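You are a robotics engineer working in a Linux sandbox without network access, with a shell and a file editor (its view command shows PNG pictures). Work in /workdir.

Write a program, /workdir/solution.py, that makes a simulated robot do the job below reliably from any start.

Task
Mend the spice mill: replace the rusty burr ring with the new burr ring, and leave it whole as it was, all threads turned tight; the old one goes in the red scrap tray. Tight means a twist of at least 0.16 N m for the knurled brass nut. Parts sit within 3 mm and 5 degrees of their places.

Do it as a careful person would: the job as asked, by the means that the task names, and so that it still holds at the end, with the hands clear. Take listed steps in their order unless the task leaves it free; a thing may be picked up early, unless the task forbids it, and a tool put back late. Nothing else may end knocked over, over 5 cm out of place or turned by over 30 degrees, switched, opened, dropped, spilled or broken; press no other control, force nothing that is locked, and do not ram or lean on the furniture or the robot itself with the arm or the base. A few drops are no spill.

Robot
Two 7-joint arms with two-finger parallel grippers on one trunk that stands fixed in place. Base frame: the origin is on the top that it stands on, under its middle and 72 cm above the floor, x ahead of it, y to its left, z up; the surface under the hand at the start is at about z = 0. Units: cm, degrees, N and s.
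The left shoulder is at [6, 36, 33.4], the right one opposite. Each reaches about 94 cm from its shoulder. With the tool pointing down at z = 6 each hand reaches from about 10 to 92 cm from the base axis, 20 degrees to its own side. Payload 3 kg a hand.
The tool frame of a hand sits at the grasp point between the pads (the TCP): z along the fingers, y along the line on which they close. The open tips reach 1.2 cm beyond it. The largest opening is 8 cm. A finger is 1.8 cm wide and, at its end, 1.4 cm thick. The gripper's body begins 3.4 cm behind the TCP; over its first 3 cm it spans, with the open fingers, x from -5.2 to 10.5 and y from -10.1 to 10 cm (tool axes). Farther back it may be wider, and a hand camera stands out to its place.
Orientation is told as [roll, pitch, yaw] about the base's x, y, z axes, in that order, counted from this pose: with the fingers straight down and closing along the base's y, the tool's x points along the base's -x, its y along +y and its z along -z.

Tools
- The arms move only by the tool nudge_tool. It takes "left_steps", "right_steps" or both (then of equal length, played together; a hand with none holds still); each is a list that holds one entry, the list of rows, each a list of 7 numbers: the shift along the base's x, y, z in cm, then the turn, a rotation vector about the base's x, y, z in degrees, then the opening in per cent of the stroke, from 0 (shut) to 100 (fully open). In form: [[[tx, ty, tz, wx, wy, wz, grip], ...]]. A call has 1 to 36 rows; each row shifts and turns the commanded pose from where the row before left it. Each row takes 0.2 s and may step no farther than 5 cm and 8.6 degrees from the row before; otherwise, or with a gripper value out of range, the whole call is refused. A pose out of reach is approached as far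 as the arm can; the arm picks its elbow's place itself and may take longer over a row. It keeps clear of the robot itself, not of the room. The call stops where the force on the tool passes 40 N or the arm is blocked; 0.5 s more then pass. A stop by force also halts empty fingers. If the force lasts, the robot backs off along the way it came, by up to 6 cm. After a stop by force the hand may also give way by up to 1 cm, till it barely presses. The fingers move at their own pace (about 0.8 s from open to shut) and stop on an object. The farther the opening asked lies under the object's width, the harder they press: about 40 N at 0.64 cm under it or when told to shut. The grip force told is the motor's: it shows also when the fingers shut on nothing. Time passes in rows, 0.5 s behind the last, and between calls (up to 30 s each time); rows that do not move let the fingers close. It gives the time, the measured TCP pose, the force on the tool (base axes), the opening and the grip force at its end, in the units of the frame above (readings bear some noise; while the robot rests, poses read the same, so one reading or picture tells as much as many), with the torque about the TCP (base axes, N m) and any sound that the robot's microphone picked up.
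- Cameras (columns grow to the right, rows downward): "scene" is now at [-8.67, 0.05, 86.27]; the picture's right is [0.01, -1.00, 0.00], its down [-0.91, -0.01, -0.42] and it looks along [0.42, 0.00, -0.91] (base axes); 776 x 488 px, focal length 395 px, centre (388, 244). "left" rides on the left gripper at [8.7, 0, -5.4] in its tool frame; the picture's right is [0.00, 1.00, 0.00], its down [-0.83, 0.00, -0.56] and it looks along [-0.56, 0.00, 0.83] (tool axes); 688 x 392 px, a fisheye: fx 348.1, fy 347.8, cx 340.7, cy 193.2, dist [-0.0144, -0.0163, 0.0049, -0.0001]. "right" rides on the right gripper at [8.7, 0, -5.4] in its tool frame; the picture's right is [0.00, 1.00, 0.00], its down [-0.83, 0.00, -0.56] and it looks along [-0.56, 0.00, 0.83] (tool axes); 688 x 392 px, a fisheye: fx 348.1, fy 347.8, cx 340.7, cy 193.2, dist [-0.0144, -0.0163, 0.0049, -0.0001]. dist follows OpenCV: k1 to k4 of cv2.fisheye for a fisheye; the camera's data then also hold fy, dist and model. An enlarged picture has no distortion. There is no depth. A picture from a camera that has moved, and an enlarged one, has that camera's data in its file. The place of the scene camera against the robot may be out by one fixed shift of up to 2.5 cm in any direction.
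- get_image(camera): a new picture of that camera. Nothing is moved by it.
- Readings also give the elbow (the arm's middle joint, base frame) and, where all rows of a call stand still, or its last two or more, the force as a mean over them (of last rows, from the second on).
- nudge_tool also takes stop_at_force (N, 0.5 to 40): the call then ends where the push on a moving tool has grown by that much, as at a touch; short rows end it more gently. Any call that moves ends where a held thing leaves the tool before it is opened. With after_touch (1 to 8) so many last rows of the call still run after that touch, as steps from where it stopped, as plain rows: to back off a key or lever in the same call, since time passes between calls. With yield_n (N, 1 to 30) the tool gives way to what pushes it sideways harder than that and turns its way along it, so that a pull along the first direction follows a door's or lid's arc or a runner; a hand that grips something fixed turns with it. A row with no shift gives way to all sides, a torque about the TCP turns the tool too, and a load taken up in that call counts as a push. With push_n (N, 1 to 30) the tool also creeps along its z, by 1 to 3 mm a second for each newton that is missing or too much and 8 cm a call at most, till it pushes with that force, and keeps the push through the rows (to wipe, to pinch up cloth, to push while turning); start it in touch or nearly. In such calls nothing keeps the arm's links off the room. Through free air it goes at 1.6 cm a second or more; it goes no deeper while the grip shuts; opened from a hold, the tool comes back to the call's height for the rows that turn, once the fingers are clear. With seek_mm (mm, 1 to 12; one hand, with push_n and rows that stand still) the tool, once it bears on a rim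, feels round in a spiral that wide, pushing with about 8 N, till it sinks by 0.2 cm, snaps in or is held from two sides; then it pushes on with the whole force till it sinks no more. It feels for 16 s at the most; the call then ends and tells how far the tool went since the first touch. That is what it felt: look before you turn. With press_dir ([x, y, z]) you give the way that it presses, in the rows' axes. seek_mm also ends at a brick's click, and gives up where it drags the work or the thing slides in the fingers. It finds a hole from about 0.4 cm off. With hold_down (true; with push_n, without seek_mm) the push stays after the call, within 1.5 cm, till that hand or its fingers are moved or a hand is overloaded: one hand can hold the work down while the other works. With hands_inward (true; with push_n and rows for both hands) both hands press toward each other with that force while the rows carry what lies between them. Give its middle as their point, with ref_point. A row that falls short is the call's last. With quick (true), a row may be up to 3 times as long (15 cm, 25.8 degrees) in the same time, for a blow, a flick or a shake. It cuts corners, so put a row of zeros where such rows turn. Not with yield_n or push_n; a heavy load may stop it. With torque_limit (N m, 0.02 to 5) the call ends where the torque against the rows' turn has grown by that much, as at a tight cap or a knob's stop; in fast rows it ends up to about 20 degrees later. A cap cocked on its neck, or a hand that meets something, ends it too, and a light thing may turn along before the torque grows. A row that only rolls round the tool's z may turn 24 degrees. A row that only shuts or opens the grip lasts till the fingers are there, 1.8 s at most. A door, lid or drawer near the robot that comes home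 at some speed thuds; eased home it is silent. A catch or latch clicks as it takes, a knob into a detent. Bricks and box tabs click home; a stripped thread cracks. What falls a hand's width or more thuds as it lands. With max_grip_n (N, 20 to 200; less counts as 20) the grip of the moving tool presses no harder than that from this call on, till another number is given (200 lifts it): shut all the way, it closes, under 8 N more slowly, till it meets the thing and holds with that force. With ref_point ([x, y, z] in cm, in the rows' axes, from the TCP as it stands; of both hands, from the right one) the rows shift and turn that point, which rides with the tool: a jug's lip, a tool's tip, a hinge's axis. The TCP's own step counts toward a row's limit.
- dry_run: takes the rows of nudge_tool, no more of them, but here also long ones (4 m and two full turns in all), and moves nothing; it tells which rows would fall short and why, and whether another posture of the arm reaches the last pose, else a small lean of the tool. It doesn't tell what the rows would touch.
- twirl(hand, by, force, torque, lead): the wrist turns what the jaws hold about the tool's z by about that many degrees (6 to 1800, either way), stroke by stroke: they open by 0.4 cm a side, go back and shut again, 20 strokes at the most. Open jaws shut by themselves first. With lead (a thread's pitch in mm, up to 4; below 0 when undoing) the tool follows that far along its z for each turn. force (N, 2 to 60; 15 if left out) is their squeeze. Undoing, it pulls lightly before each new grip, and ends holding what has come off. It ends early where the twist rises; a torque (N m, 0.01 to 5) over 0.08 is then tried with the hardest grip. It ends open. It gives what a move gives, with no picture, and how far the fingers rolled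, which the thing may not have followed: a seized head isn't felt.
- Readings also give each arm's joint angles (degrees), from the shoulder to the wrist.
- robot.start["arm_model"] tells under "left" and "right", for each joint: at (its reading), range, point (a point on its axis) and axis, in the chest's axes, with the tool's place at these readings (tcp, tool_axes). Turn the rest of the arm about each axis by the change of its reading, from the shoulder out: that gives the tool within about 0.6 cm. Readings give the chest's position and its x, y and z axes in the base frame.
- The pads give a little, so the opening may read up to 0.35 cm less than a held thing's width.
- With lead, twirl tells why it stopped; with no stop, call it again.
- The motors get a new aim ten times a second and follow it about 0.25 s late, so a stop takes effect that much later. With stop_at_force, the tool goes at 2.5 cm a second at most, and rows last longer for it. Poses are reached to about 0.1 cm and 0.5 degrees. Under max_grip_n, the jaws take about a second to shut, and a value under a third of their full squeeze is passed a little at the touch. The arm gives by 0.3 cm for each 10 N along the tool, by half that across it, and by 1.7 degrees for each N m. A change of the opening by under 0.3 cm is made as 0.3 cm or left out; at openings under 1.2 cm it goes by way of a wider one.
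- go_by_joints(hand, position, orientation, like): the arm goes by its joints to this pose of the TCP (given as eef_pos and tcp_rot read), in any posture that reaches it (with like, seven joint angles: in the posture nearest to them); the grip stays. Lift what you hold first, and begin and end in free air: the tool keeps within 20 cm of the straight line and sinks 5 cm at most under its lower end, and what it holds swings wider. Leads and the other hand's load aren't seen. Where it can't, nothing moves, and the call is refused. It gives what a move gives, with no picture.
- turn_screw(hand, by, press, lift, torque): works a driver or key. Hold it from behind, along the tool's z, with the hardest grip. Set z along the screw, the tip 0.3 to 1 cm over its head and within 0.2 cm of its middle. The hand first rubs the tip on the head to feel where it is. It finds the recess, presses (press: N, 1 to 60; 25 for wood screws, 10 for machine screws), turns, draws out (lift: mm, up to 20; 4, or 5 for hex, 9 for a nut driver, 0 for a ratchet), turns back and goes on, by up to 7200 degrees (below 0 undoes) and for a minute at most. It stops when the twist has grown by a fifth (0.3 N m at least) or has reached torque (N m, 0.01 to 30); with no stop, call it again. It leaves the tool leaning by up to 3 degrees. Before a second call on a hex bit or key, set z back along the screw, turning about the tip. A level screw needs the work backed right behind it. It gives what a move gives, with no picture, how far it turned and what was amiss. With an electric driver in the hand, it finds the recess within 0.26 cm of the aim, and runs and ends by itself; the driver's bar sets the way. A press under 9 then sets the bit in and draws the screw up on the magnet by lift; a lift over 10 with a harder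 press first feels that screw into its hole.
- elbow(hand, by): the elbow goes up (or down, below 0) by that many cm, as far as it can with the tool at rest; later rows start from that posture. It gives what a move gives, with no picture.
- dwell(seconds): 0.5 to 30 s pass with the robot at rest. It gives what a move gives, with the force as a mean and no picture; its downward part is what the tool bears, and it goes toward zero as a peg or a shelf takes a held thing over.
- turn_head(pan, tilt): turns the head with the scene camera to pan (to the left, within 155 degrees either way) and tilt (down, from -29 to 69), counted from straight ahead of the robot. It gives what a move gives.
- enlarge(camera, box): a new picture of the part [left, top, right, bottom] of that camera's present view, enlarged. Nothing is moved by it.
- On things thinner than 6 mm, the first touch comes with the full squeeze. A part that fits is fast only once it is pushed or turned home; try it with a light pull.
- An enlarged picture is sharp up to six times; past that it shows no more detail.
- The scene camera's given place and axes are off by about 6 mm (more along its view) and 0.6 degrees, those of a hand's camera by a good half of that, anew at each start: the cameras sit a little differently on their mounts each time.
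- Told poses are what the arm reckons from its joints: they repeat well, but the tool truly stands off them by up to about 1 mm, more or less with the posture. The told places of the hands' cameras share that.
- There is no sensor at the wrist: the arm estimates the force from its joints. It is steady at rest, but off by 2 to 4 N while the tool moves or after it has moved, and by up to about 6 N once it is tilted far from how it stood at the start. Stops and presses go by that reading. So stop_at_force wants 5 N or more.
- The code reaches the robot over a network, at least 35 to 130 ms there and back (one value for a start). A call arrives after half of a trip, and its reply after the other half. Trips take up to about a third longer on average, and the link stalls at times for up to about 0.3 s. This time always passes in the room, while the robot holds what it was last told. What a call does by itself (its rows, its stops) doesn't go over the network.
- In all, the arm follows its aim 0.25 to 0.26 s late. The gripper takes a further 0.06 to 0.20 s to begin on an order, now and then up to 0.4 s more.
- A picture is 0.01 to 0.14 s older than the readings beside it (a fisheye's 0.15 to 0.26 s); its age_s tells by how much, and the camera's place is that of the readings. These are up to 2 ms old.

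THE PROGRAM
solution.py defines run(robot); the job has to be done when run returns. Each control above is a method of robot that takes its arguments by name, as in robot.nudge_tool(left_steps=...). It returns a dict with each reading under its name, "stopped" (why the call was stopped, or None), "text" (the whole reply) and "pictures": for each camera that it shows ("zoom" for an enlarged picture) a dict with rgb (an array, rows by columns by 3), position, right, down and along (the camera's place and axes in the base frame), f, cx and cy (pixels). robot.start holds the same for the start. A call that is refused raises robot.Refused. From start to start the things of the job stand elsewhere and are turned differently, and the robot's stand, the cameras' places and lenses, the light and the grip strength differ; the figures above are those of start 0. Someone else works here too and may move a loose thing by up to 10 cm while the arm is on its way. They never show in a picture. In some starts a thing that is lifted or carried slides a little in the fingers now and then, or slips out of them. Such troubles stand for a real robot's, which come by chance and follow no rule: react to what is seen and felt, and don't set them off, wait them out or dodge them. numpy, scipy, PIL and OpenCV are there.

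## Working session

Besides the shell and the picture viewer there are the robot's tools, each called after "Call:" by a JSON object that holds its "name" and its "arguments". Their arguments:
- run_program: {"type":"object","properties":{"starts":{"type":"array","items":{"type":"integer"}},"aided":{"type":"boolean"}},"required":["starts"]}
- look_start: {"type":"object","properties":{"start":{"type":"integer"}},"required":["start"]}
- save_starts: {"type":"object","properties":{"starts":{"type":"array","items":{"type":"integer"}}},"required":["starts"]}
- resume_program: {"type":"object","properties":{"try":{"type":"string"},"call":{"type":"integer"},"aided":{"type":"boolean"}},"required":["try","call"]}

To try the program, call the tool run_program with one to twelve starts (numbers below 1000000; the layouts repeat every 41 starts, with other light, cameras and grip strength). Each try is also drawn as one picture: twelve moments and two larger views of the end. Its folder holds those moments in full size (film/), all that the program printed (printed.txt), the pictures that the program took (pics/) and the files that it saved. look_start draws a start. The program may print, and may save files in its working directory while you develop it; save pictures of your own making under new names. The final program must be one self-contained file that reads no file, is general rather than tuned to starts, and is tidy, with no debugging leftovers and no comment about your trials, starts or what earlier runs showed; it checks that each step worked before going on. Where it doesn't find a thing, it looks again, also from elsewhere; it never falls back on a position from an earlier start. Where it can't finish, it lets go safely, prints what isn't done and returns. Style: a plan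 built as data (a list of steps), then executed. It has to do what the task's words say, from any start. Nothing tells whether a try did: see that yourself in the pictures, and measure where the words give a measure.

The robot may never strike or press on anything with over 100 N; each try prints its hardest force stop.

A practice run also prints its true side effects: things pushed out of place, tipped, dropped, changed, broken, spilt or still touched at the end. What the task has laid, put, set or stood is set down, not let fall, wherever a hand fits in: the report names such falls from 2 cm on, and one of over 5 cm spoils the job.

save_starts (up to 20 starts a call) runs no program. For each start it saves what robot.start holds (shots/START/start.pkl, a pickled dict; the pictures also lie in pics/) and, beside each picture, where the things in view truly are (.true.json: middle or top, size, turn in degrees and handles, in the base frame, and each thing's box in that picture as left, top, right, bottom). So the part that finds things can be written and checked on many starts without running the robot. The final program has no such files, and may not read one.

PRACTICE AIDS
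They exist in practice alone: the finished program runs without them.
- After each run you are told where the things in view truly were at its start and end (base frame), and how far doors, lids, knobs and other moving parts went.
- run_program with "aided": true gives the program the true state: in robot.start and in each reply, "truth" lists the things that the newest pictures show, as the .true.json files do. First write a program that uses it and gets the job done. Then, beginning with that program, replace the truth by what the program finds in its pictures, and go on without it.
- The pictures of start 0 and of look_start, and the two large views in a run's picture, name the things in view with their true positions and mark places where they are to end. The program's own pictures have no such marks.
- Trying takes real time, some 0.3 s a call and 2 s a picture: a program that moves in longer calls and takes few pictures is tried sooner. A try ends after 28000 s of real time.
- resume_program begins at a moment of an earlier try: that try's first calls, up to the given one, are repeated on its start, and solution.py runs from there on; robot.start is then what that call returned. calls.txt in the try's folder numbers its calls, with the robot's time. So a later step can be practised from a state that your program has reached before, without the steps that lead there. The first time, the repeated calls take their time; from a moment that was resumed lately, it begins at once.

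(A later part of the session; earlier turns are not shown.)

```bash
cd /workdir; cat mock.txt | cut -c1-190; cut -c1-215 runs/019_start0/log.txt | sed -n 1,112p
```

```text
0 OK r:nut (40,19) r:cra (37,4) r:hop (22,1) r:rus45 (38,-31) r:new45 r:hop r:cra r:nut swings 39 8s
1 OK r:nut (34,4) r:cra (40,-11) r:hop (34,25) r:rus45 (14,-12) r:new-28 (52,-11) r:new45 r:hop r:cra r:nut swings 46 10s
take off the hopper: there is no place for the hopper
take off the hopper: there is no place for the hopper
take off the hopper: there is no place for the hopper
take off the hopper: there is no place for the hopper
take off the hopper: there is no place for the hopper
take off the hopper: there is no place for the hopper
2 FAIL l:nut (19,1) l:cra (-20,-5) l:hop swings 33 53s
3 OK l:nut (22,-26) l:cra (16,-14) l:hop (16,-2) l:rus44 (13,16) r:rus-13 (57,-42) l:new45 l:hop l:cra l:nut swings 52 26s
measure the mill: the arm has no clear way
measure the mill: the arm has no clear way
measure the mill: the arm has no clear way
measure the mill: the arm has no clear way
measure the mill: the arm has no clear way
measure the mill: the arm has no clear way
4 FAIL  swings 4 14s
put the new ring in the mill: the arm has no clear way
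5 OK r:nut (37,10) r:cra (40,-2) r:hop (49,-20) r:rus44 (21,-12) r:new-28 (46,-35) r:new45 r:hop r:cra r:nut swings 42 25s
put the new ring in the mill: the arm has no clear way
6 OK l:nut (10,-14) l:cra (25,-26) l:hop (40,-17) l:rus45 (52,-31) l:new0 l:hop l:cra l:nut swings 42 23s
7 OK l:nut (16,-2) l:cra (37,-23) l:hop (10,-11) l:rus44 (44,-40) l:new44 l:hop l:cra l:nut swings 44 9s
put the new ring in the mill: the arm has no clear way
8 OK l:nut (25,1) l:cra (37,7) l:hop (49,10) l:rus45 (34,-42) l:new45 (49,25) l:new45 l:hop l:cra l:nut swings 43 28s
9 OK r:nut (34,13) r:cra (46,-11) r:hop (58,-14) r:rus45 (17,-7) r:new44 r:hop r:cra r:nut swings 51 10s
10 OK l:nut (31,4) l:cra (10,-14) l:hop (43,10) l:rus45 (40,22) r:rus45 (27,-53) l:new-14 (58,10) l:new45 l:hop l:cra l:nut swings 59 28s
11 OK r:nut (37,-8) r:cra (43,-20) r:hop (52,-11) r:rus45 (12,-16) r:new45 r:hop r:cra r:nut swings 40 8s
12 OK l:nut (19,-5) l:cra (19,-20) l:hop (28,-26) l:rus44 (16,4) r:rus22 (45,-47) l:new45 l:hop l:cra l:nut swings 48 22s
13 OK l:nut (25,1) l:cra (34,-5) l:hop (16,1) l:rus44 (43,-18) l:new45 l:hop l:cra l:nut swings 41 8s
14 OK r:nut (31,28) r:cra (19,19) r:hop (16,4) r:rus45 (12,-12) r:new-13 (43,25) r:new45 r:hop r:cra r:nut swings 47 12s
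15 OK l:nut (10,-14) l:cra (-20,-2) l:hop (25,-38) l:rus45 (39,-27) l:new44 l:hop l:cra l:nut swings 62 40s
put the rusty ring in the scrap tray: the arm has no clear way
put the rusty ring in the scrap tray: the arm has no clear way
put the rusty ring in the scrap tray: the arm has no clear way
put the rusty ring in the scrap tray: the arm has no clear way
put the rusty ring in the scrap tray: the arm has no clear way
put the rusty ring in the scrap tray: the arm has no clear way
16 FAIL l:nut (16,-14) l:cra (58,13) l:hop (49,22) l:rus45 (31,28) swings 29 63s
17 OK l:nut (40,-20) l:cra (31,-26) l:hop (10,-11) l:rus44 (46,-26) r:rus22 (56,-41) r:new45 (43,-29) l:new45 l:hop l:cra l:nut swings 57 37s
take off the hopper: the arm has no clear way
take off the hopper: the arm has no clear way
take off the hopper: the arm has no clear way
take off the hopper: the arm has no clear way
take off the hopper: the arm has no clear way
take off the hopper: the arm has no clear way
18 FAIL l:nut (22,1) l:cra (25,-26) l:hop swings 18 78s
19 OK l:nut (31,-17) l:cra (19,-14) l:hop (34,-5) l:rus45 (37,10) r:rus45 (24,-61) l:new-28 (19,-2) l:new45 l:hop l:cra l:nut swings 54 26s
20 OK r:nut (34,13) r:cra (28,4) r:hop (31,25) r:rus45 (33,-24) r:new45 r:hop r:cra r:nut swings 44 9s
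21 OK l:nut (25,1) l:cra (19,-8) l:hop (16,1) l:rus45 (50,-34) l:new45 l:hop l:cra l:nut swings 41 8s
22 OK l:nut (31,4) l:cra (16,-2) l:hop (46,16) l:rus45 (28,13) r:rus45 (28,-65) l:new-14 (55,28) l:new45 l:hop l:cra l:nut swings 59 29s
take off the hopper: the arm has no clear way
take off the hopper: the arm has no clear way
take off the hopper: the arm has no clear way
take off the hopper: the arm has no clear way
take off the hopper: the arm has no clear way
take off the hopper: the arm has no clear way
23 FAIL l:nut (13,-14) l:cra (16,-2) l:hop swings 21 65s
unscrew the nut: the arm has no clear way
unscrew the nut: the arm has no clear way
unscrew the nut: the arm has no clear way
unscrew the nut: the arm has no clear way
take off the hopper: the arm has no clear way
take off the hopper: the arm has no clear way
24 OK l:nut (25,-29) l:cra (19,-23) l:hop (40,28) l:rus45 (48,-32) l:new45 l:hop l:cra l:nut swings 46 56s
measure the mill: the mill cannot be seen from enough sides
measure the mill: the mill cannot be seen from enough sides
measure the mill: the mill cannot be seen from enough sides
measure the mill: the mill cannot be seen from enough sides
measure the mill: the mill cannot be seen from enough sides
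measure the mill: the mill cannot be seen from enough sides
25 FAIL  swings 23 7s
measure the mill: the arm has no clear way
measure the mill: the arm has no clear way
measure the mill: the arm has no clear way
measure the mill: the arm has no clear way
26 OK r:nut (16,13) r:cra (40,-59) r:hop (70,-35) r:rus45 (48,-35) r:new45 r:hop r:cra r:nut swings 42 17s
measure the mill: the mill cannot be seen from enough sides
measure the mill: the mill cannot be seen from enough sides
measure the mill: the mill cannot be seen from enough sides
measure the mill: the mill cannot be seen from enough sides
measure the mill: the mill cannot be seen from enough sides
measure the mill: the mill cannot be seen from enough sides
27 FAIL  swings 22 8s
measure the mill: the mill cannot be seen from enough sides
measure the mill: the mill cannot be seen from enough sides
measure the mill: the mill cannot be seen from enough sides
measure the mill: the mill cannot be seen from enough sides
measure the mill: the mill cannot be seen from enough sides
measure the mill: the mill cannot be seen from enough sides
28 FAIL  swings 23 7s
29 OK l:nut (40,-8) l:cra (28,-5) l:hop (37,4) l:rus45 (49,10) r:rus45 (39,-44) l:new22 (49,13) l:new44 l:hop l:cra l:nut swings 57 28s
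measure the mill: the arm has no clear way
measure the mill: the arm has no clear way
measure the mill: the arm has no clear way
measure the mill: the arm has no clear way
measure the mill: the arm has no clear way
measure the mill: the arm has no clear way
30 FAIL  swings 3 9s
31 OK l:nut (19,-8) l:cra (16,-17) l:hop (28,1) l:rus44 (31,25) r:rus21 (43,-48) l:new45 l:hop l:cra l:nut swings 58 24s
32 OK l:nut (31,4) l:cra (19,-2) l:hop (40,16) l:rus44 (34,-5) r:rus21 (54,-55) l:new44 l:hop l:cra l:nut swings 57 20s
33 OK l:nut (31,1) l:cra (19,-2) l:hop (37,7) l:rus45 (40,19) r:rus45 (21,-57) l:new22 (43,22) l:new45 l:hop l:cra l:nut swings 56 22s
measure the mill: the arm has no clear way
measure the mill: the arm has no clear way
measure the mill: the arm has no clear way
measure the mill: the arm has no clear way
measure the mill: the arm has no clear way
measure the mill: the arm has no clear way
34 FAIL  swings 4 13s
put the rusty ring in the scrap tray: there is no place for the rusty ring
put the rusty ring in the scrap tray: there is no place for the rusty ring
put the rusty ring in the scrap tray: there is no place for the rusty ring
put the rusty ring in the scrap tray: there is no place for the rusty ring
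put the rusty ring in the scrap tray: there is no place for the rusty ring
put the rusty ring in the scrap tray: there is no place for the rusty ring
35 FAIL l:nut (-20,1) l:cra (31,-23) l:hop (70,-2) l:rus44 swings 28 75s
measure the mill: the mill cannot be seen from enough sides
measure the mill: the mill cannot be seen from enough sides
measure the mill: the mill cannot be seen from enough sides
measure the mill: the mill cannot be seen from enough sides
measure the mill: the mill cannot be seen from enough sides
measure the mill: the mill cannot be seen from enough sides
36 FAIL  swings 23 8s
37 OK l:nut (34,-8) l:cra (25,1) l:hop (34,-20) l:rus45 (40,4) r:rus45 (28,-64) l:new-28 (37,7) l:new45 l:hop l:cra l:nut swings 53 22s
38 OK r:nut (40,1) r:cra (49,-8) r:hop (31,1) r:rus45 (23,-14) r:new45 r:hop r:cra r:nut swings 41 8s
39 OK l:nut (25,1) l:cra (34,-5) l:hop (28,-29) l:rus45 (52,-34) l:new45 l:hop l:cra l:nut swings 44 8s
== 0 find the mill, the new ring and the tray calls 0
   truth green spi [24.0, 16.0, 8.6] -154.0; new burr  [28.0, -19.2, 1.1] -64.0; brass hop [24.0, 16.0, 11.7] -154.0; steel cra [20.7, 14.4, 16.7] -154.0; knurled b [24.0, 16.0, 17.1] -154.0; rusty bur [24.0, 16.0, 
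> back_off
  #1 t1  nudge l  [45.46, 30.15, 41.34] [0.0, 0.0, 0.0] F [0.0, 0.0, 0.0] gap 8.0  left joints allow a turn about the tool's z of: [280.0, -170.0]
  #2 t2  go_by l  [41.25, 30.57, 57.91] [0.7, 10.7, -4.3] F [0.6, 0.2, -0.1] gap 8.0 q [  7 -25   1 106   0 110   4] d0 
  #3 t4  go_by l  [29.79, 32.47, 72.22] [-0.1, 21.6, -8.7] F [-0.9, -0.8, 0.4] gap 8.0 q [  8 -20   0  75   0 147   0] d0 
  #5 get_image left
      mount_from_fingers [ 8.77  0.25 -5.42]
  #6 t6  nudge r  [62.13, -17.2, 41.31] [0.0, 0.0, 0.0] F [0.1, -0.3, 0.3] gap 8.0  right joints allow a turn about the tool's z of: [100.0, -220.0]
  #7 t8  go_by r  [48.92, -21.51, 58.52] [-2.5, 10.6, 9.0] F [0.5, -0.2, 0.3] gap 8.0 q [ 13  -7   5  87   0 111   9] d3 
  #8 t10  go_by r  [28.78, -28.36, 72.19] [0.2, 21.6, 18.5] F [0.4, 0.1, 0.2] gap 8.0 q [ 18 -20   0  75   0 147   0] d1 
  #10 get_image right
      mount_from_fingers [ 8.61  0.09 -5.58]
  #12 get_image left
  #14 get_image right
  #16 get_image scene
      spot_tray 0.93 (38.50 -31.00 0.00|85.0^0.0)
      spot_tray 0.92 (38.00 -31.50 0.00|-90.0^0.0)
      spot_tray 0.97 (38.50 -30.50 0.00|-90.0^0.0)
  #18 enlarge left
      locate (24.00 16.00 0.00|-0.0^0.0) r3.5 -> (24.37 16.43 0.03|-154.1^0.0) q 0.64
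  #20 enlarge left
      locate (28.00 -18.50 0.00|-0.0^0.0) r3.5 -> (28.35 -18.58 -0.08|-63.8^0.0) q 0.76
== 1 measure the mill calls 20
   truth green spi [24.0, 16.0, 8.6] -154.0; new burr  [28.0, -19.2, 1.1] -64.0; brass hop [24.0, 16.0, 11.7] -154.0; steel cra [20.7, 14.4, 16.7] -154.0; knurled b [24.0, 16.0, 17.1] -154.0; rusty bur [24.0, 16.0, 
> back_off
> measure_mill
> approach right  mill
  #21 t28 cpu2.2 go_by r  [40.19, -2.45, 50.51] [1.5, 11.2, 52.4] F [0.2, -0.4, -0.4] gap 8.0 q [40 -6  4 99  0 99 -8] d3 
  #22 t30  go_by r  [24.36, 16.5, 25.03] [-0.2, -0.1, 85.7] F [0.6, 0.0, -0.7] gap 8.0 q [ 66   7   5 123  -1  50 -14] d5 
  #24 enlarge right
      locate (24.37 16.43 0.03|-154.1^0.0) r3 -> (23.99 16.12 0.02|-153.4^0.0) q 0.63
> approach right  mill
  #25 t32  nudge r  [24.37, 16.48, 25.02] [-0.2, -0.1, 85.6] F [0.4, -0.1, -0.9] gap 8.0  right joints allow a turn about the tool's z of: [130.0, -190.0]
  #26 t33  go_by r  [24.01, 16.16, 25.02] [-0.2, -0.1, 86.5] F [0.9, 1.0, -0.8] gap 8.0 q [ 66   6   5 124  -1  50 -15] d5 
  #27 t34  nudge r  [24.03, 16.16, 25.01] [-0.2, -0.1, 86.5] F [0.9, 0.8, -0.9] gap 8.0  right joints allow a turn about the tool's z of: [130.0, -190.0]
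  #28 t37  go_by r  [24.02, 16.15, 25.02] [0.0, 0.0, -3.3] F [1.5, -0.5, -0.7] gap 8.0 q [ 68   6   3 124   0  50  75] d2 
  #30 enlarge right
  #31 t41  go_by r  [23.99, 16.16, 25.0] [0.2, 0.1, 76.8] F [0.8, 0.5, 0.8] gap 8.0 q [ 62   6   8 124  -1  50  -5] d3 
  #33 enlarge right
  #34 t45  go_by r  [24.03, 16.16, 25.05] [0.0, -0.2, 156.6] F [-0.1, 0.3, -0.4] gap 8.0 q [ 65   6   6 124  -1  50 -85] d1 
  #36 enlarge right
  #37 t48  go_by r  [24.01, 16.18, 25.03] [0.0, 0.0, -123.2] F [0.4, 0.8, -0.3] gap 8.0 q [  59    6   12  124   -2   50 -164] d7 
  #39 enlarge right
      fit (23.99 16.12 0.02|-153.4^0.0) -> (24.07 16.00 0.02|-153.3^0.0)
      fit (24.07 16.00 0.02|-153.3^0.0) -> (24.07 16.00 0.02|-153.3^0.0)
      match 0.72
      match 0.74
      match 0.76
      match 0.72
== 2 unscrew the nut calls 39
   truth green spi [24.0, 16.0, 8.6] -154.0; new burr  [28.0, -19.2, 1.1] -64.0; brass hop [24.0, 16.0, 11.7] -154.0; steel cra [20.7, 14.4, 16.7] -154.0; knurled b [24.0, 16.0, 17.1] -154.0; rusty bur [24.0, 16.0, 
> back_off
> pick right nut 
  #40 t51  nudge r  [24.0, 16.18, 25.03] [0.0, -0.1, -123.4] F [0.3, 0.7, -0.3] gap 4.5  right joints allow a turn about the tool's z of: [280.0, -40.0]
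> approach right  mill
  #41 t52  go_by r  [24.11, 15.99, 27.64] [0.0, 0.0, -123.4] F [0.2, -0.1, -1.5] gap 4.5 q [  58    4   13  122   -1   54 -165] d13 
> check_mill right
  #43 enlarge right
      locate (24.07 16.00 0.02|-153.3^0.0) r3 -> (24.06 16.02 -0.02|-153.3^0.0) q 0.75
  #44 t58  nudge r {'stop_at_force': 7.0} [24.06, 15.98, 18.5] [0.0, -0.1, -123.3] F [0.7, 0.1, 0.7] gap 4.5  right joints allow a turn about the tool's z of: [290.0, -50.0]
  #46 enlarge right
      fit (24.07 16.00 16.22|-153.3^0.0) -> (24.00 15.89 16.09|-153.3^0.0)
      match 0.81
  #47 t61  nudge r {'stop_at_force': 7.0} [24.07, 16.08, 17.54] [0.0, -0.1, -123.3] F [0.6, -0.2, -0.3] gap 4.5  right joints allow a turn about the tool's z of: [290.0, -50.0]
  #48 t62  nudge r  [24.1, 16.06, 17.55] [0.0, -0.1, -123.4] F [1.4, -0.8, -0.3] gap 2.63  right joints allow a turn about the tool's z of: [290.0, -50.0]
  #49 t135  twirl r {'by': -1080} [24.05, 16.0, 17.84] [0.0, -0.1, -93.2] F [-0.6, 0.6, -0.1] gap 4.17  fingers rolled: -930.0 | strokes: 6
  #50 t207  twirl r {'by': -1080} [24.02, 16.07, 18.02] [0.5, 0.3, -62.8] F [1.1, -0.5, -1.1] gap 4.07  fingers rolled: -930.0 | strokes: 6
  #51 t238  twirl r {'by': -1080} [24.02, 15.99, 18.58] [0.2, 0.5, -62.8] F [0.8, -0.3, -1.1] gap 2.57  fingers rolled: -360.0 | strokes: 3 | stopped: it has come off its thread and is still held
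  #52 t239  nudge r  [24.02, 15.99, 18.56] [0.2, 0.6, -62.8] F [0.9, -0.3, -1.0] gap 2.55  right joints allow a turn about the tool's z of: [340.0, -20.0]
  #53 t241  nudge r  [24.01, 16.01, 27.7] [0.1, 0.5, -62.8] F [0.1, 0.3, -2.1] gap 2.55  right joints allow a turn about the tool's z of: [340.0, -20.0]
> check_hold right
  #55 enlarge right
      fit (24.01 16.02 26.30|-92.8^0.5) -> (24.06 15.85 26.24|-92.8^0.5)
      fit (24.06 15.85 26.24|-92.8^0.5) -> (24.07 15.84 26.23|-92.8^1.5)
      match 0.83
      hold: tcp in part (-0.17 -0.09 1.45|30.0^0.1) tilt -0.0
> park right
> approach right  table
  #56 t245  go_by r  [40.11, 19.16, 11.48] [0.2, 0.0, -149.9] F [-0.1, -0.4, -1.6] gap 2.55 q [  25   41   37  103  -33   48 -132] d0 
> check_hold right
  #58 enlarge right
      fit (39.94 19.07 10.03|-179.9^0.1) -> (40.06 19.05 10.08|-179.9^0.1)
      fit (40.06 19.05 10.08|-179.9^0.1) -> (39.99 18.97 10.02|-179.9^1.7)
      match 0.83
      hold: tcp in part (-0.10 -0.02 1.39|30.0^0.1) tilt -0.0
> set_down right (40.00 19.00 0.00|180.0^0.0)
  #59 t251  nudge r {'stop_at_force': 7.0} [40.21, 19.11, 2.3] [0.2, 0.0, -150.3] F [0.6, 0.2, -1.1] gap 2.55  right joints allow a turn about the tool's z of: [300.0, -90.0]
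  #60 t253  nudge r {'stop_at_force': 7.0} [40.09, 19.07, 1.34] [0.1, 0.0, -149.9] F [1.2, -1.5, 0.0] gap 2.55  right joints allow a turn about the tool's z of: [300.0, -90.0] | stopped in row 7 (right hand): the fo
  #61 t254  nudge r  [40.09, 19.07, 1.33] [0.2, 0.0, -149.9] F [0.9, -1.1, -0.5] gap 4.55  right joints allow a turn about the tool's z of: [300.0, -90.0]
  #62 t256  nudge r  [40.05, 18.99, 11.52] [0.1, 0.0, -149.9] F [-0.3, -0.8, -0.8] gap 4.55  right joints allow a turn about the tool's z of: [300.0, -90.0]
== 3 take off the crank calls 62
   truth green spi [24.0, 16.0, 8.6] -154.0; new burr  [28.0, -19.2, 1.1] -64.0; brass hop [24.0, 16.0, 11.7] -154.0; steel cra [20.6, 14.3, 16.4] -153.0^5; knurled b [40.0, 19.1, 1.0] -172.0; rusty bur [24.0, 16.0,
> back_off
> pick right crank 
  #63 t257  nudge r  [40.03, 19.0, 11.48] [0.2, 0.0, -149.9] F [0.1, -0.6, -1.0] gap 4.55  right joints allow a turn about the tool's z of: [300.0, -90.0]
> approach right  mill
  #64 t259  go_by r  [24.04, 15.96, 26.2] [0.1, 0.2, -153.3] F [0.1, -0.2, -0.2] gap 4.55 q [  67    5    4  123   -1   52 -135] d2 
> check_mill right
  #66 enlarge right
      locate (24.07 16.00 0.02|-153.3^0.0) r3 -> (24.05 15.99 0.01|-153.3^0.0) q 0.73
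  #67 t265  nudge r {'stop_at_force': 7.0} [24.05, 15.99, 17.12] [-0.3, -0.1, -153.2] F [1.0, -0.6, 0.2] gap 4.55  right joints allow a turn about the tool's z of: [280.0, -80.0]
  #69 enlarge right
      fit (24.07 16.00 14.82|-153.3^0.0) -> (23.88 16.00 14.72|-152.6^0.0)
      match 0.72
  #70 t268  nudge r {'stop_at_force': 7.0} [24.16, 15.94, 16.2] [-0.3, -0.1, -153.2] F [0.2, 0.5, 1.2] gap 4.55  right joints allow a turn about the tool's z of: [280.0, -80.0]
  #71 t269  nudge r  [24.11, 15.98, 16.21] [-0.1, 0.4, -153.2] F [0.2, 1.4, 1.2] gap 2.52  right joints allow a turn about the tool's z of: [280.0, -80.0]
  #72 t271  nudge r  [24.09, 15.96, 26.21] [0.1, -0.1, -153.3] F [0.4, -0.6, -2.3] gap 2.52  right joints allow a turn about the tool's z of: [250.0, -70.0]
> check_hold right
  #74 enlarge right
      fit (24.09 15.96 24.81|-153.3^0.1) -> (23.85 15.83 24.63|-153.0^0.1)
      fit (23.85 15.83 24.63|-153.0^0.1) -> (23.99 15.91 24.72|-153.4^5.0)
```

```bash
cd /workdir && ls && wc -l src/*.py && cat build.sh && cat harness.py
```

```text
body.py
build.sh
dev.py
harness.py
lib.py
m0.pkl
mock.py
mock.txt
mont.py
mounts.pkl
pics
rect.py
runs
shots
solution.py
src
start0
t1.py
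t10.py
t11.py
t12.py
t13.py
t14.py
t15.py
t16.py
t17.py
t18.py
t19.py
t2.py
t20.py
t21.py
t22.py
t3.py
t4.py
t5.py
t6.py
t7.py
t8.py
t9.py
tab.py
tri.py
  187 src/p0.py
   40 src/p1.py
  334 src/p2.py
  166 src/p3.py
  140 src/p4.py
  511 src/p5.py
 1378 total
#!/bin/sh
# build.sh final | build.sh dev [extra python]
cd /workdir
if [ "$1" = final ]; then cat src/p*.py > solution.py; else cat src/p*.py harness.py > solution.py; echo "$2" >> solution.py; fi
python -c "import ast;ast.parse(open('solution.py').read())"; wc -l solution.py


# ======================= development harness (not part of the final program)
import pickle as _pk, time as _tm, io as _io, os as _os, sys as _sys, traceback as _tb
np.set_printoptions(precision=2, suppress=True, linewidth=200)
_G = globals(); _S = dict(calls=0, depth=0, truth={}, views=[])
class _P(_pk.Pickler):
    def persistent_id(s, o):
        if isinstance(o, type) and _G.get(o.__name__) is o and o.__module__ == Job.__module__: return o.__name__
        if o is _S.get('robot'): return '#robot'
        for n in ('RING', 'HOPPER', 'CRANK', 'NUT', 'MILL'):
            if o is _G[n]: return n
    def reducer_override(s, o):
        if _G.get(type(o).__name__) is type(o) and type(o).__module__ == Job.__module__ and not isinstance(o, type):
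            d = dict(o.__dict__)
            if type(o) is View: d['tone'] = None
            return object.__new__, (type(o),), d
        return NotImplemented
class _U(_pk.Unpickler):
    def persistent_load(s, n): return _S.get('robot') if n == '#robot' else _G[n]
def _dump(o, f):
    with open(f, 'wb') as h: _P(h).dump(o)
def _log(*a):
    with open('log.txt', 'a') as f: print(*a, file=f)
def _fp(p): return '(%.2f %.2f %.2f|%.1f^%.1f)' % (*p.place, p.yaw, min(p.lean, 180 - p.lean)) if isinstance(p, Pose) else str(p)
_call = Link.call
def _logged(self, control, **a):
    before = _tm.process_time() - _S.get('cpu', _tm.process_time())
    try: r = _call(self, control, **a)
    except Setback as e: _log('  REFUSED', e); raise
    finally: _S['calls'] += control != 'dry_run'
    _S['cpu'] = _tm.process_time()
    for t in r.get('truth') or []: _S['truth'][t['name']] = t
    h = a.get('hand') or ('left' if 'left_steps' in a else 'right' if 'right_steps' in a else None)
    if h and control != 'dry_run':
        opt = {k: v for k, v in a.items() if k in ('stop_at_force', 'seek_mm', 'by', 'push_n', 'yield_n')}
        ex = [l for l in r['text'].split('\n') if not l.startswith(('left_', 'right_', 'chest', 'head pan', 'time', 'truth'))]
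        _log('  #%d t%.0f' % (_S['calls'], r['time']), 'cpu%.1f' % before if before > 1 else '', control[:5], h[0], opt or '', r[h + '_eef_pos'], r[h + '_tcp_rot'], 'F', r[h + '_contact_force'], 'gap', r[h + '_finger_gap'],
             ('q %s d%.0f' % (np.round(r[h + '_joint angles']).astype(int), np.abs(r[h + '_joint angles'] - a['like']).max())) if 'like' in a else '', ' | '.join(ex)[:260])
    elif control in ('enlarge', 'get_image'): _log('  #%d' % _S['calls'], control, a['camera'])
    return r
Link.call = _logged
def _wrapf(name, show):
    f = _G[name]
    def g(*a, **k):
        _S['depth'] += 1
        try: r = f(*a, **k)
        finally: _S['depth'] -= 1
        if not _S['depth']: _log('     ', name, show(a, r))
        return r
    _G[name] = g
_wrapf('locate', lambda a, r: '%s r%s -> %s q %.2f' % (_fp(a[2]), a[3], _fp(r[0]), r[1]))
_wrapf('fit', lambda a, r: '%s -> %s' % (_fp(a[2]), _fp(r[0])))
_wrapf('match', lambda a, r: '%.2f' % r)
_wrapf('spot_tray', lambda a, r: '%.2f %s' % (r[0], _fp(r[1])))
_wrapf('mount_from_fingers', lambda a, r: r.place)
def _wrapm(cls, name):
    f = getattr(cls, name)
    def g(self, *a, **k):
        _log('>', name, *[getattr(x, 'name', _fp(x) if isinstance(x, Pose) else x if isinstance(x, str) else '') for x in a])
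        r = f(self, *a, **k)
        if name == 'check_hold': _log('      hold: tcp in part', (lambda g: '%s tilt %.1f' % (_fp(g), np.degrees(np.arcsin(g.axes[2, 0]))))(a[0].hold.inverse()))
        return r
    setattr(cls, name, g)
for _n in ('pick', 'park', 'set_down', 'insert', 'check_hold', 'check_mill', 'measure_mill', 'hunt', 'fetch', 'back_off', 'approach'):
    if hasattr(Job, _n): _wrapm(Job, _n)
def _keep(name):
    f = getattr(Camera, name)
    def g(self, *a, **k):
        v = f(self, *a, **k)
        with open('views.pkl', 'ab') as h: _pk.dump(dict(call=_S['calls'], cam=self.name, tool=(v.tool.place, v.tool.axes), mount=(v.mount.place, v.mount.axes), shot={k: x for k, x in v.shot.items() if k != 'rgb'}, gap=getattr(self, 'gap', 0), truth=dict(_S['truth'])), h)
        return v
    setattr(Camera, name, g)
_keep('picture'); _keep('close_up')
def _truth():
    _log('   truth', *['%s %s %s%s;' % (n[:9], t.get('centre', t.get('top')), t['yaw'], '^%s' % t['tilt'] if t.get('tilt') else '') for n, t in _S['truth'].items()])
def run(robot):
    _S['robot'] = robot; first = 0
    if 'arm_model' in robot.start:
        job = Job(robot)
        for t in robot.start.get('truth') or []: _S['truth'][t['name']] = t
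    else:
        with open(RESUME, 'rb') as h: job, first, _S['calls'] = _U(h).load()
        job.link.readings.update(robot.start)
    for done, step in list(enumerate(PLAN))[first:]:
        _dump((job, done, _S['calls']), 'step%d.pkl' % done); _log('==', done, step[0], 'calls', _S['calls']); _truth()
        if done >= STOP: return
        if done in HOOKS: HOOKS[done](job)
        try: ok = attempt(job, *step)
        except Exception: _log(_tb.format_exc()); raise
        if not ok:
            print('NOT DONE at', step[0])
            if 'give_up' in dir(Job): job.give_up()
            return
    _truth(); print('done', job.link.readings['time'])
_print = print
def print(*a, **k):
    _print(*a, **k)
    if 'file' not in k: _log('!!', *a)
RESUME, STOP, HOOKS = None, 99, {}
```

```bash
cd /workdir && cat src/p0.py src/p1.py
```

```text
"""Mend the spice mill: take it apart, swap the burr ring and put it together again.

Lengths are in cm, angles in degrees, forces in N, all in the robot's base frame.
"""
from dataclasses import dataclass, field, replace

import cv2
import numpy as np
from scipy.ndimage import gaussian_filter
from scipy.sparse.csgraph import dijkstra
from scipy.spatial.transform import Rotation

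UP = np.array([0.0, 0.0, 1.0])
TOOL_DOWN = np.diag([-1.0, 1.0, -1.0])


class Setback(Exception):
    """A step has not worked; it may be tried again."""


class OutOfReach(Setback):
    """The hand has no clear way there."""


# ------------------------------------------------------------------ geometry

def turn(vector):
    """The rotation matrix of a rotation vector in degrees."""
    return Rotation.from_rotvec(vector, degrees=True).as_matrix()


def spin(angle):
    """A turn about the vertical."""
    return turn(UP * angle)


def tool_axes(yaw, tilt=0.0):
    """The axes of a hand that is turned by yaw and leans by tilt, camera uppermost."""
    return spin(yaw) @ turn([0.0, tilt, 0.0]) @ TOOL_DOWN


def wrap(angle, period=360.0):
    return (angle + period / 2) % period - period / 2


def circle(radius, z=0.0, count=36):
    angle = np.arange(count) * 2 * np.pi / count
    return np.column_stack([radius * np.cos(angle), radius * np.sin(angle), np.full(count, z)])


def lattice(*axes):
    """All combinations of the given coordinates, one to a row."""
    return np.stack(np.meshgrid(*axes, indexing="ij"), -1).reshape(-1, len(axes))


@dataclass
class Pose:
    place: np.ndarray
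    axes: np.ndarray = field(default_factory=lambda: np.eye(3))

    @staticmethod
    def upright(x, y, z=0.0, yaw=0.0):
        return Pose(np.array([x, y, z], float), spin(yaw))

    def __matmul__(self, other):
        return Pose(self.apply(other.place), self.axes @ other.axes)

    def inverse(self):
        return Pose(-self.place @ self.axes, self.axes.T)

    def apply(self, points):
        return points @ self.axes.T + self.place

    def local(self, points):
        return (points - self.place) @ self.axes

    def shifted(self, by):
        return Pose(self.place + by, self.axes)

    def raised(self, by):
        return self.shifted(UP * by)

    @property
    def yaw(self):
        """Where the y axis points, counted from the base's y."""
        return np.degrees(np.arctan2(-self.axes[0, 1], self.axes[1, 1]))

    @property
    def lean(self):
        return np.degrees(np.arccos(np.clip(self.axes[2, 2], -1, 1)))


# -------------------------------------------------------------------- shapes

@dataclass
class Shape:
    """A turned part with its origin on its axis, at its foot."""
    rims: list = field(default_factory=list)     # round edges: (radius, z)
    sides: list = field(default_factory=list)    # cylinders seen in outline: (radius, z0, z1)
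    lines: list = field(default_factory=list)    # straight edges, which tell its yaw: (a, b)
    tubes: list = field(default_factory=list)    # its bulk: (inner radius, outer radius, z0, z1)
    boxes: list = field(default_factory=list)    # more bulk: (low corner, high corner)

    def topped(self, other, z):
        """This shape with another one standing on it at that height."""
        return Shape(self.rims + [(r, at + z) for r, at in other.rims],
                     self.sides + [(r, z0 + z, z1 + z) for r, z0, z1 in other.sides],
                     self.lines + [np.add(line, UP * z) for line in other.lines],
                     self.tubes + [(r0, r1, z0 + z, z1 + z) for r0, r1, z0, z1 in other.tubes],
                     self.boxes + [np.add(box, UP * z) for box in other.boxes])

    def round(self):
        """Only what looks the same however the shape is turned."""
        return replace(self, lines=[], boxes=[])

    def straight(self):
        return replace(self, rims=[], sides=[])

    def edges(self, eye):
        """Points on the edges and their directions, for an eye at that place."""
        points, ways, segments = [], [], list(self.lines)
        for radius, z in self.rims:
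            rim = circle(radius, z, int(30 + 14 * radius))
            points.append(rim)
            ways.append(np.cross(UP, rim) / radius)
        distance, bearing = np.hypot(*eye[:2]), np.arctan2(eye[1], eye[0])
        for radius, z0, z1 in self.sides:
            for side in (-1, 1) if distance > 1.5 * radius else ():
                angle = bearing + side * np.arccos(radius / distance)
                x, y = radius * np.cos(angle), radius * np.sin(angle)
                segments.append(((x, y, z0), (x, y, z1)))
        for a, b in np.array(segments, float):
            length = np.linalg.norm(b - a)
            share = np.linspace(0.12, 0.88, int(5 + 3 * length))[:, None]
            points.append(a + share * (b - a))
            ways.append(np.tile((b - a) / length, (len(share), 1)))
        return np.vstack(points), np.vstack(ways)

    def hides(self, points, eye, skin=0.04):
        """Which of the points this shape hides from the eye."""
        ray = eye - points
        ray[np.abs(ray) < 1e-9] = 1e-9
        hidden = np.zeros(len(points), bool)
        nearest = -(points[:, :2] * ray[:, :2]).sum(1) / (ray[:, :2] ** 2).sum(1)

        def radius(t):
            return np.hypot(*(points[:, :2] + t[:, None] * ray[:, :2]).T)

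        for inner, outer, z0, z1 in self.tubes:
            t = np.clip((np.array([[z0 + skin], [z1 - skin]]) - points[:, 2]) / ray[:, 2], 0, 1)
            t0, t1 = t.min(0), t.max(0)
            hidden |= ((t1 > t0) & (radius(np.clip(nearest, t0, t1)) < outer - skin)
                       & (np.maximum(radius(t0), radius(t1)) > inner + skin))
        for low, high in np.array(self.boxes, float):
            t = (np.array([[low + skin], [high - skin]]) - points) / ray
            hidden |= np.maximum(t.min(0).max(1), 0) < np.minimum(t.max(0).min(1), 1)
        return hidden

    def distance(self, points):
        """How far each point lies from the shape's bulk, holes filled."""
        gaps = [np.hypot(np.maximum(np.hypot(points[..., 0], points[..., 1]) - outer, 0),
                         points[..., 2] - np.clip(points[..., 2], z0, z1)) for _, outer, z0, z1 in self.tubes]
        gaps += [np.linalg.norm(points - np.clip(points, low, high), axis=-1) for low, high in self.boxes]
        return np.min(gaps, 0)

    def cloud(self):
        """Points spread over the shape's bulk."""
        return np.vstack([circle(outer, z, 12) for _, outer, *levels in self.tubes for z in levels]
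                         + [lattice(*[np.linspace(a, b, 2 + int((b - a) / 2.3)) for a, b in zip(*box)])
                            for box in self.boxes])


def both_sides(lines):
    """These lines and their mirror images across the part's x axis."""
    return lines + [tuple((x, -y, z) for x, y, z in line) for line in lines]


def both_ends(lines):
    """These lines and their mirror images across the part's y axis."""
    return lines + [tuple((-x, y, z) for x, y, z in line) for line in lines]


def square(half, z):
    return (both_ends([((half, -half, z), (half, half, z))])
            + both_sides([((-half, half, z), (half, half, z))]))


MILL = Shape(
    rims=[(6.0, 1.1), (3.9, 8.9), (3.8, 9.0), (2.47, 10.0), (2.17, 10.0)],
    sides=[(0.55, 11.5, 14.7)],
    lines=(both_sides(both_ends([((0.37, 2.14, 10.0), (0.37, 2.44, 10.0)), ((0.37, 2.44, 9.0), (0.37, 2.44, 10.0))]))
           + both_sides([((3.7, 0.91, 5.48), (5.3, 0.91, 4.28))]) + square(0.45, 15.98)),
    tubes=[(0, 6.0, 0, 1.1), (0, 3.4, 0, 8.3), (0, 3.9, 8.3, 9.0), (2.17, 2.47, 9.0, 10.0),
           (0, 0.55, 9.0, 14.8), (0, 0.45, 14.8, 16.1), (0, 0.3, 16.1, 17.3)])
RING = Shape(
    rims=[(2.1, 2.25), (1.66, 2.25), (2.1, 0.0), (1.2, 0.0)],
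    sides=[(2.1, 0.1, 2.2)],
    lines=both_sides(both_ends([((0.3, 2.1, 0.9), (0.3, 2.45, 0.9)), ((0.3, 2.45, 0.1), (0.3, 2.45, 0.9))])
                     + [((-0.3, 2.45, 0.9), (0.3, 2.45, 0.9))]),
    tubes=[(1.65, 2.1, 0, 2.25), (1.42, 2.1, 0, 1.1)],
    boxes=[((-0.3, 2.0, 0.1), (0.3, 2.45, 0.9)), ((-0.3, -2.45, 0.1), (0.3, -2.0, 0.9))])
HOPPER = Shape(
    rims=[(2.56, 5.28), (2.85, 5.3), (2.95, 5.08)],
    sides=[(2.88, 0.5, 4.7)],
    tubes=[(2.565, 2.87, 0, 5.3), (1.7, 2.6, 2.4, 2.6)])
CRANK = Shape(
    rims=[(1.3, 1.35), (1.3, 0.0)],
    sides=[(1.3, 0.1, 1.3)],
    lines=square(0.48, 1.4) + both_sides([((1.5, 0.62, 0.42), (6.5, 0.62, 0.42))]),
    tubes=[(0.55, 1.3, 0, 1.4)],
    boxes=[((1.0, -0.62, 0.1), (8.3, 0.62, 0.42)), ((6.6, -1.0, 0.5), (8.6, 1.0, 3.8))])
NUT = Shape(
    rims=[(1.335, 1.48), (1.39, 0.41)],
    sides=[(1.37, 0.45, 1.45)],
    tubes=[(0, 0.9, 0, 1.7), (0, 1.35, 0.4, 1.5)])


def fingers(gap):
    """The two fingers in the tool's frame."""
    y = gap / 2
    return Shape(
        lines=both_sides([((1, y + 0.805, -0.65), (1, y + 0.805, 0.81)), ((1, y + 1.28, -0.65), (1, y + 1.28, 0.81)),
                          ((1, y, 0.81), (1, y + 0.8, 0.81)), ((-1, y, -0.58), (-1, y + 0.68, -0.58)),
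                          ((1, y + 0.68, -0.65), (-1, y + 0.68, -0.58)), ((1, y + 1.4, -0.68), (1, y + 2.15, -1.9))]),
        boxes=[((-1, y - 0.03, -0.58), (1, y + 1.28, 0.85)), ((-1, -y - 1.28, -0.58), (1, 0.03 - y, 0.85))])
```

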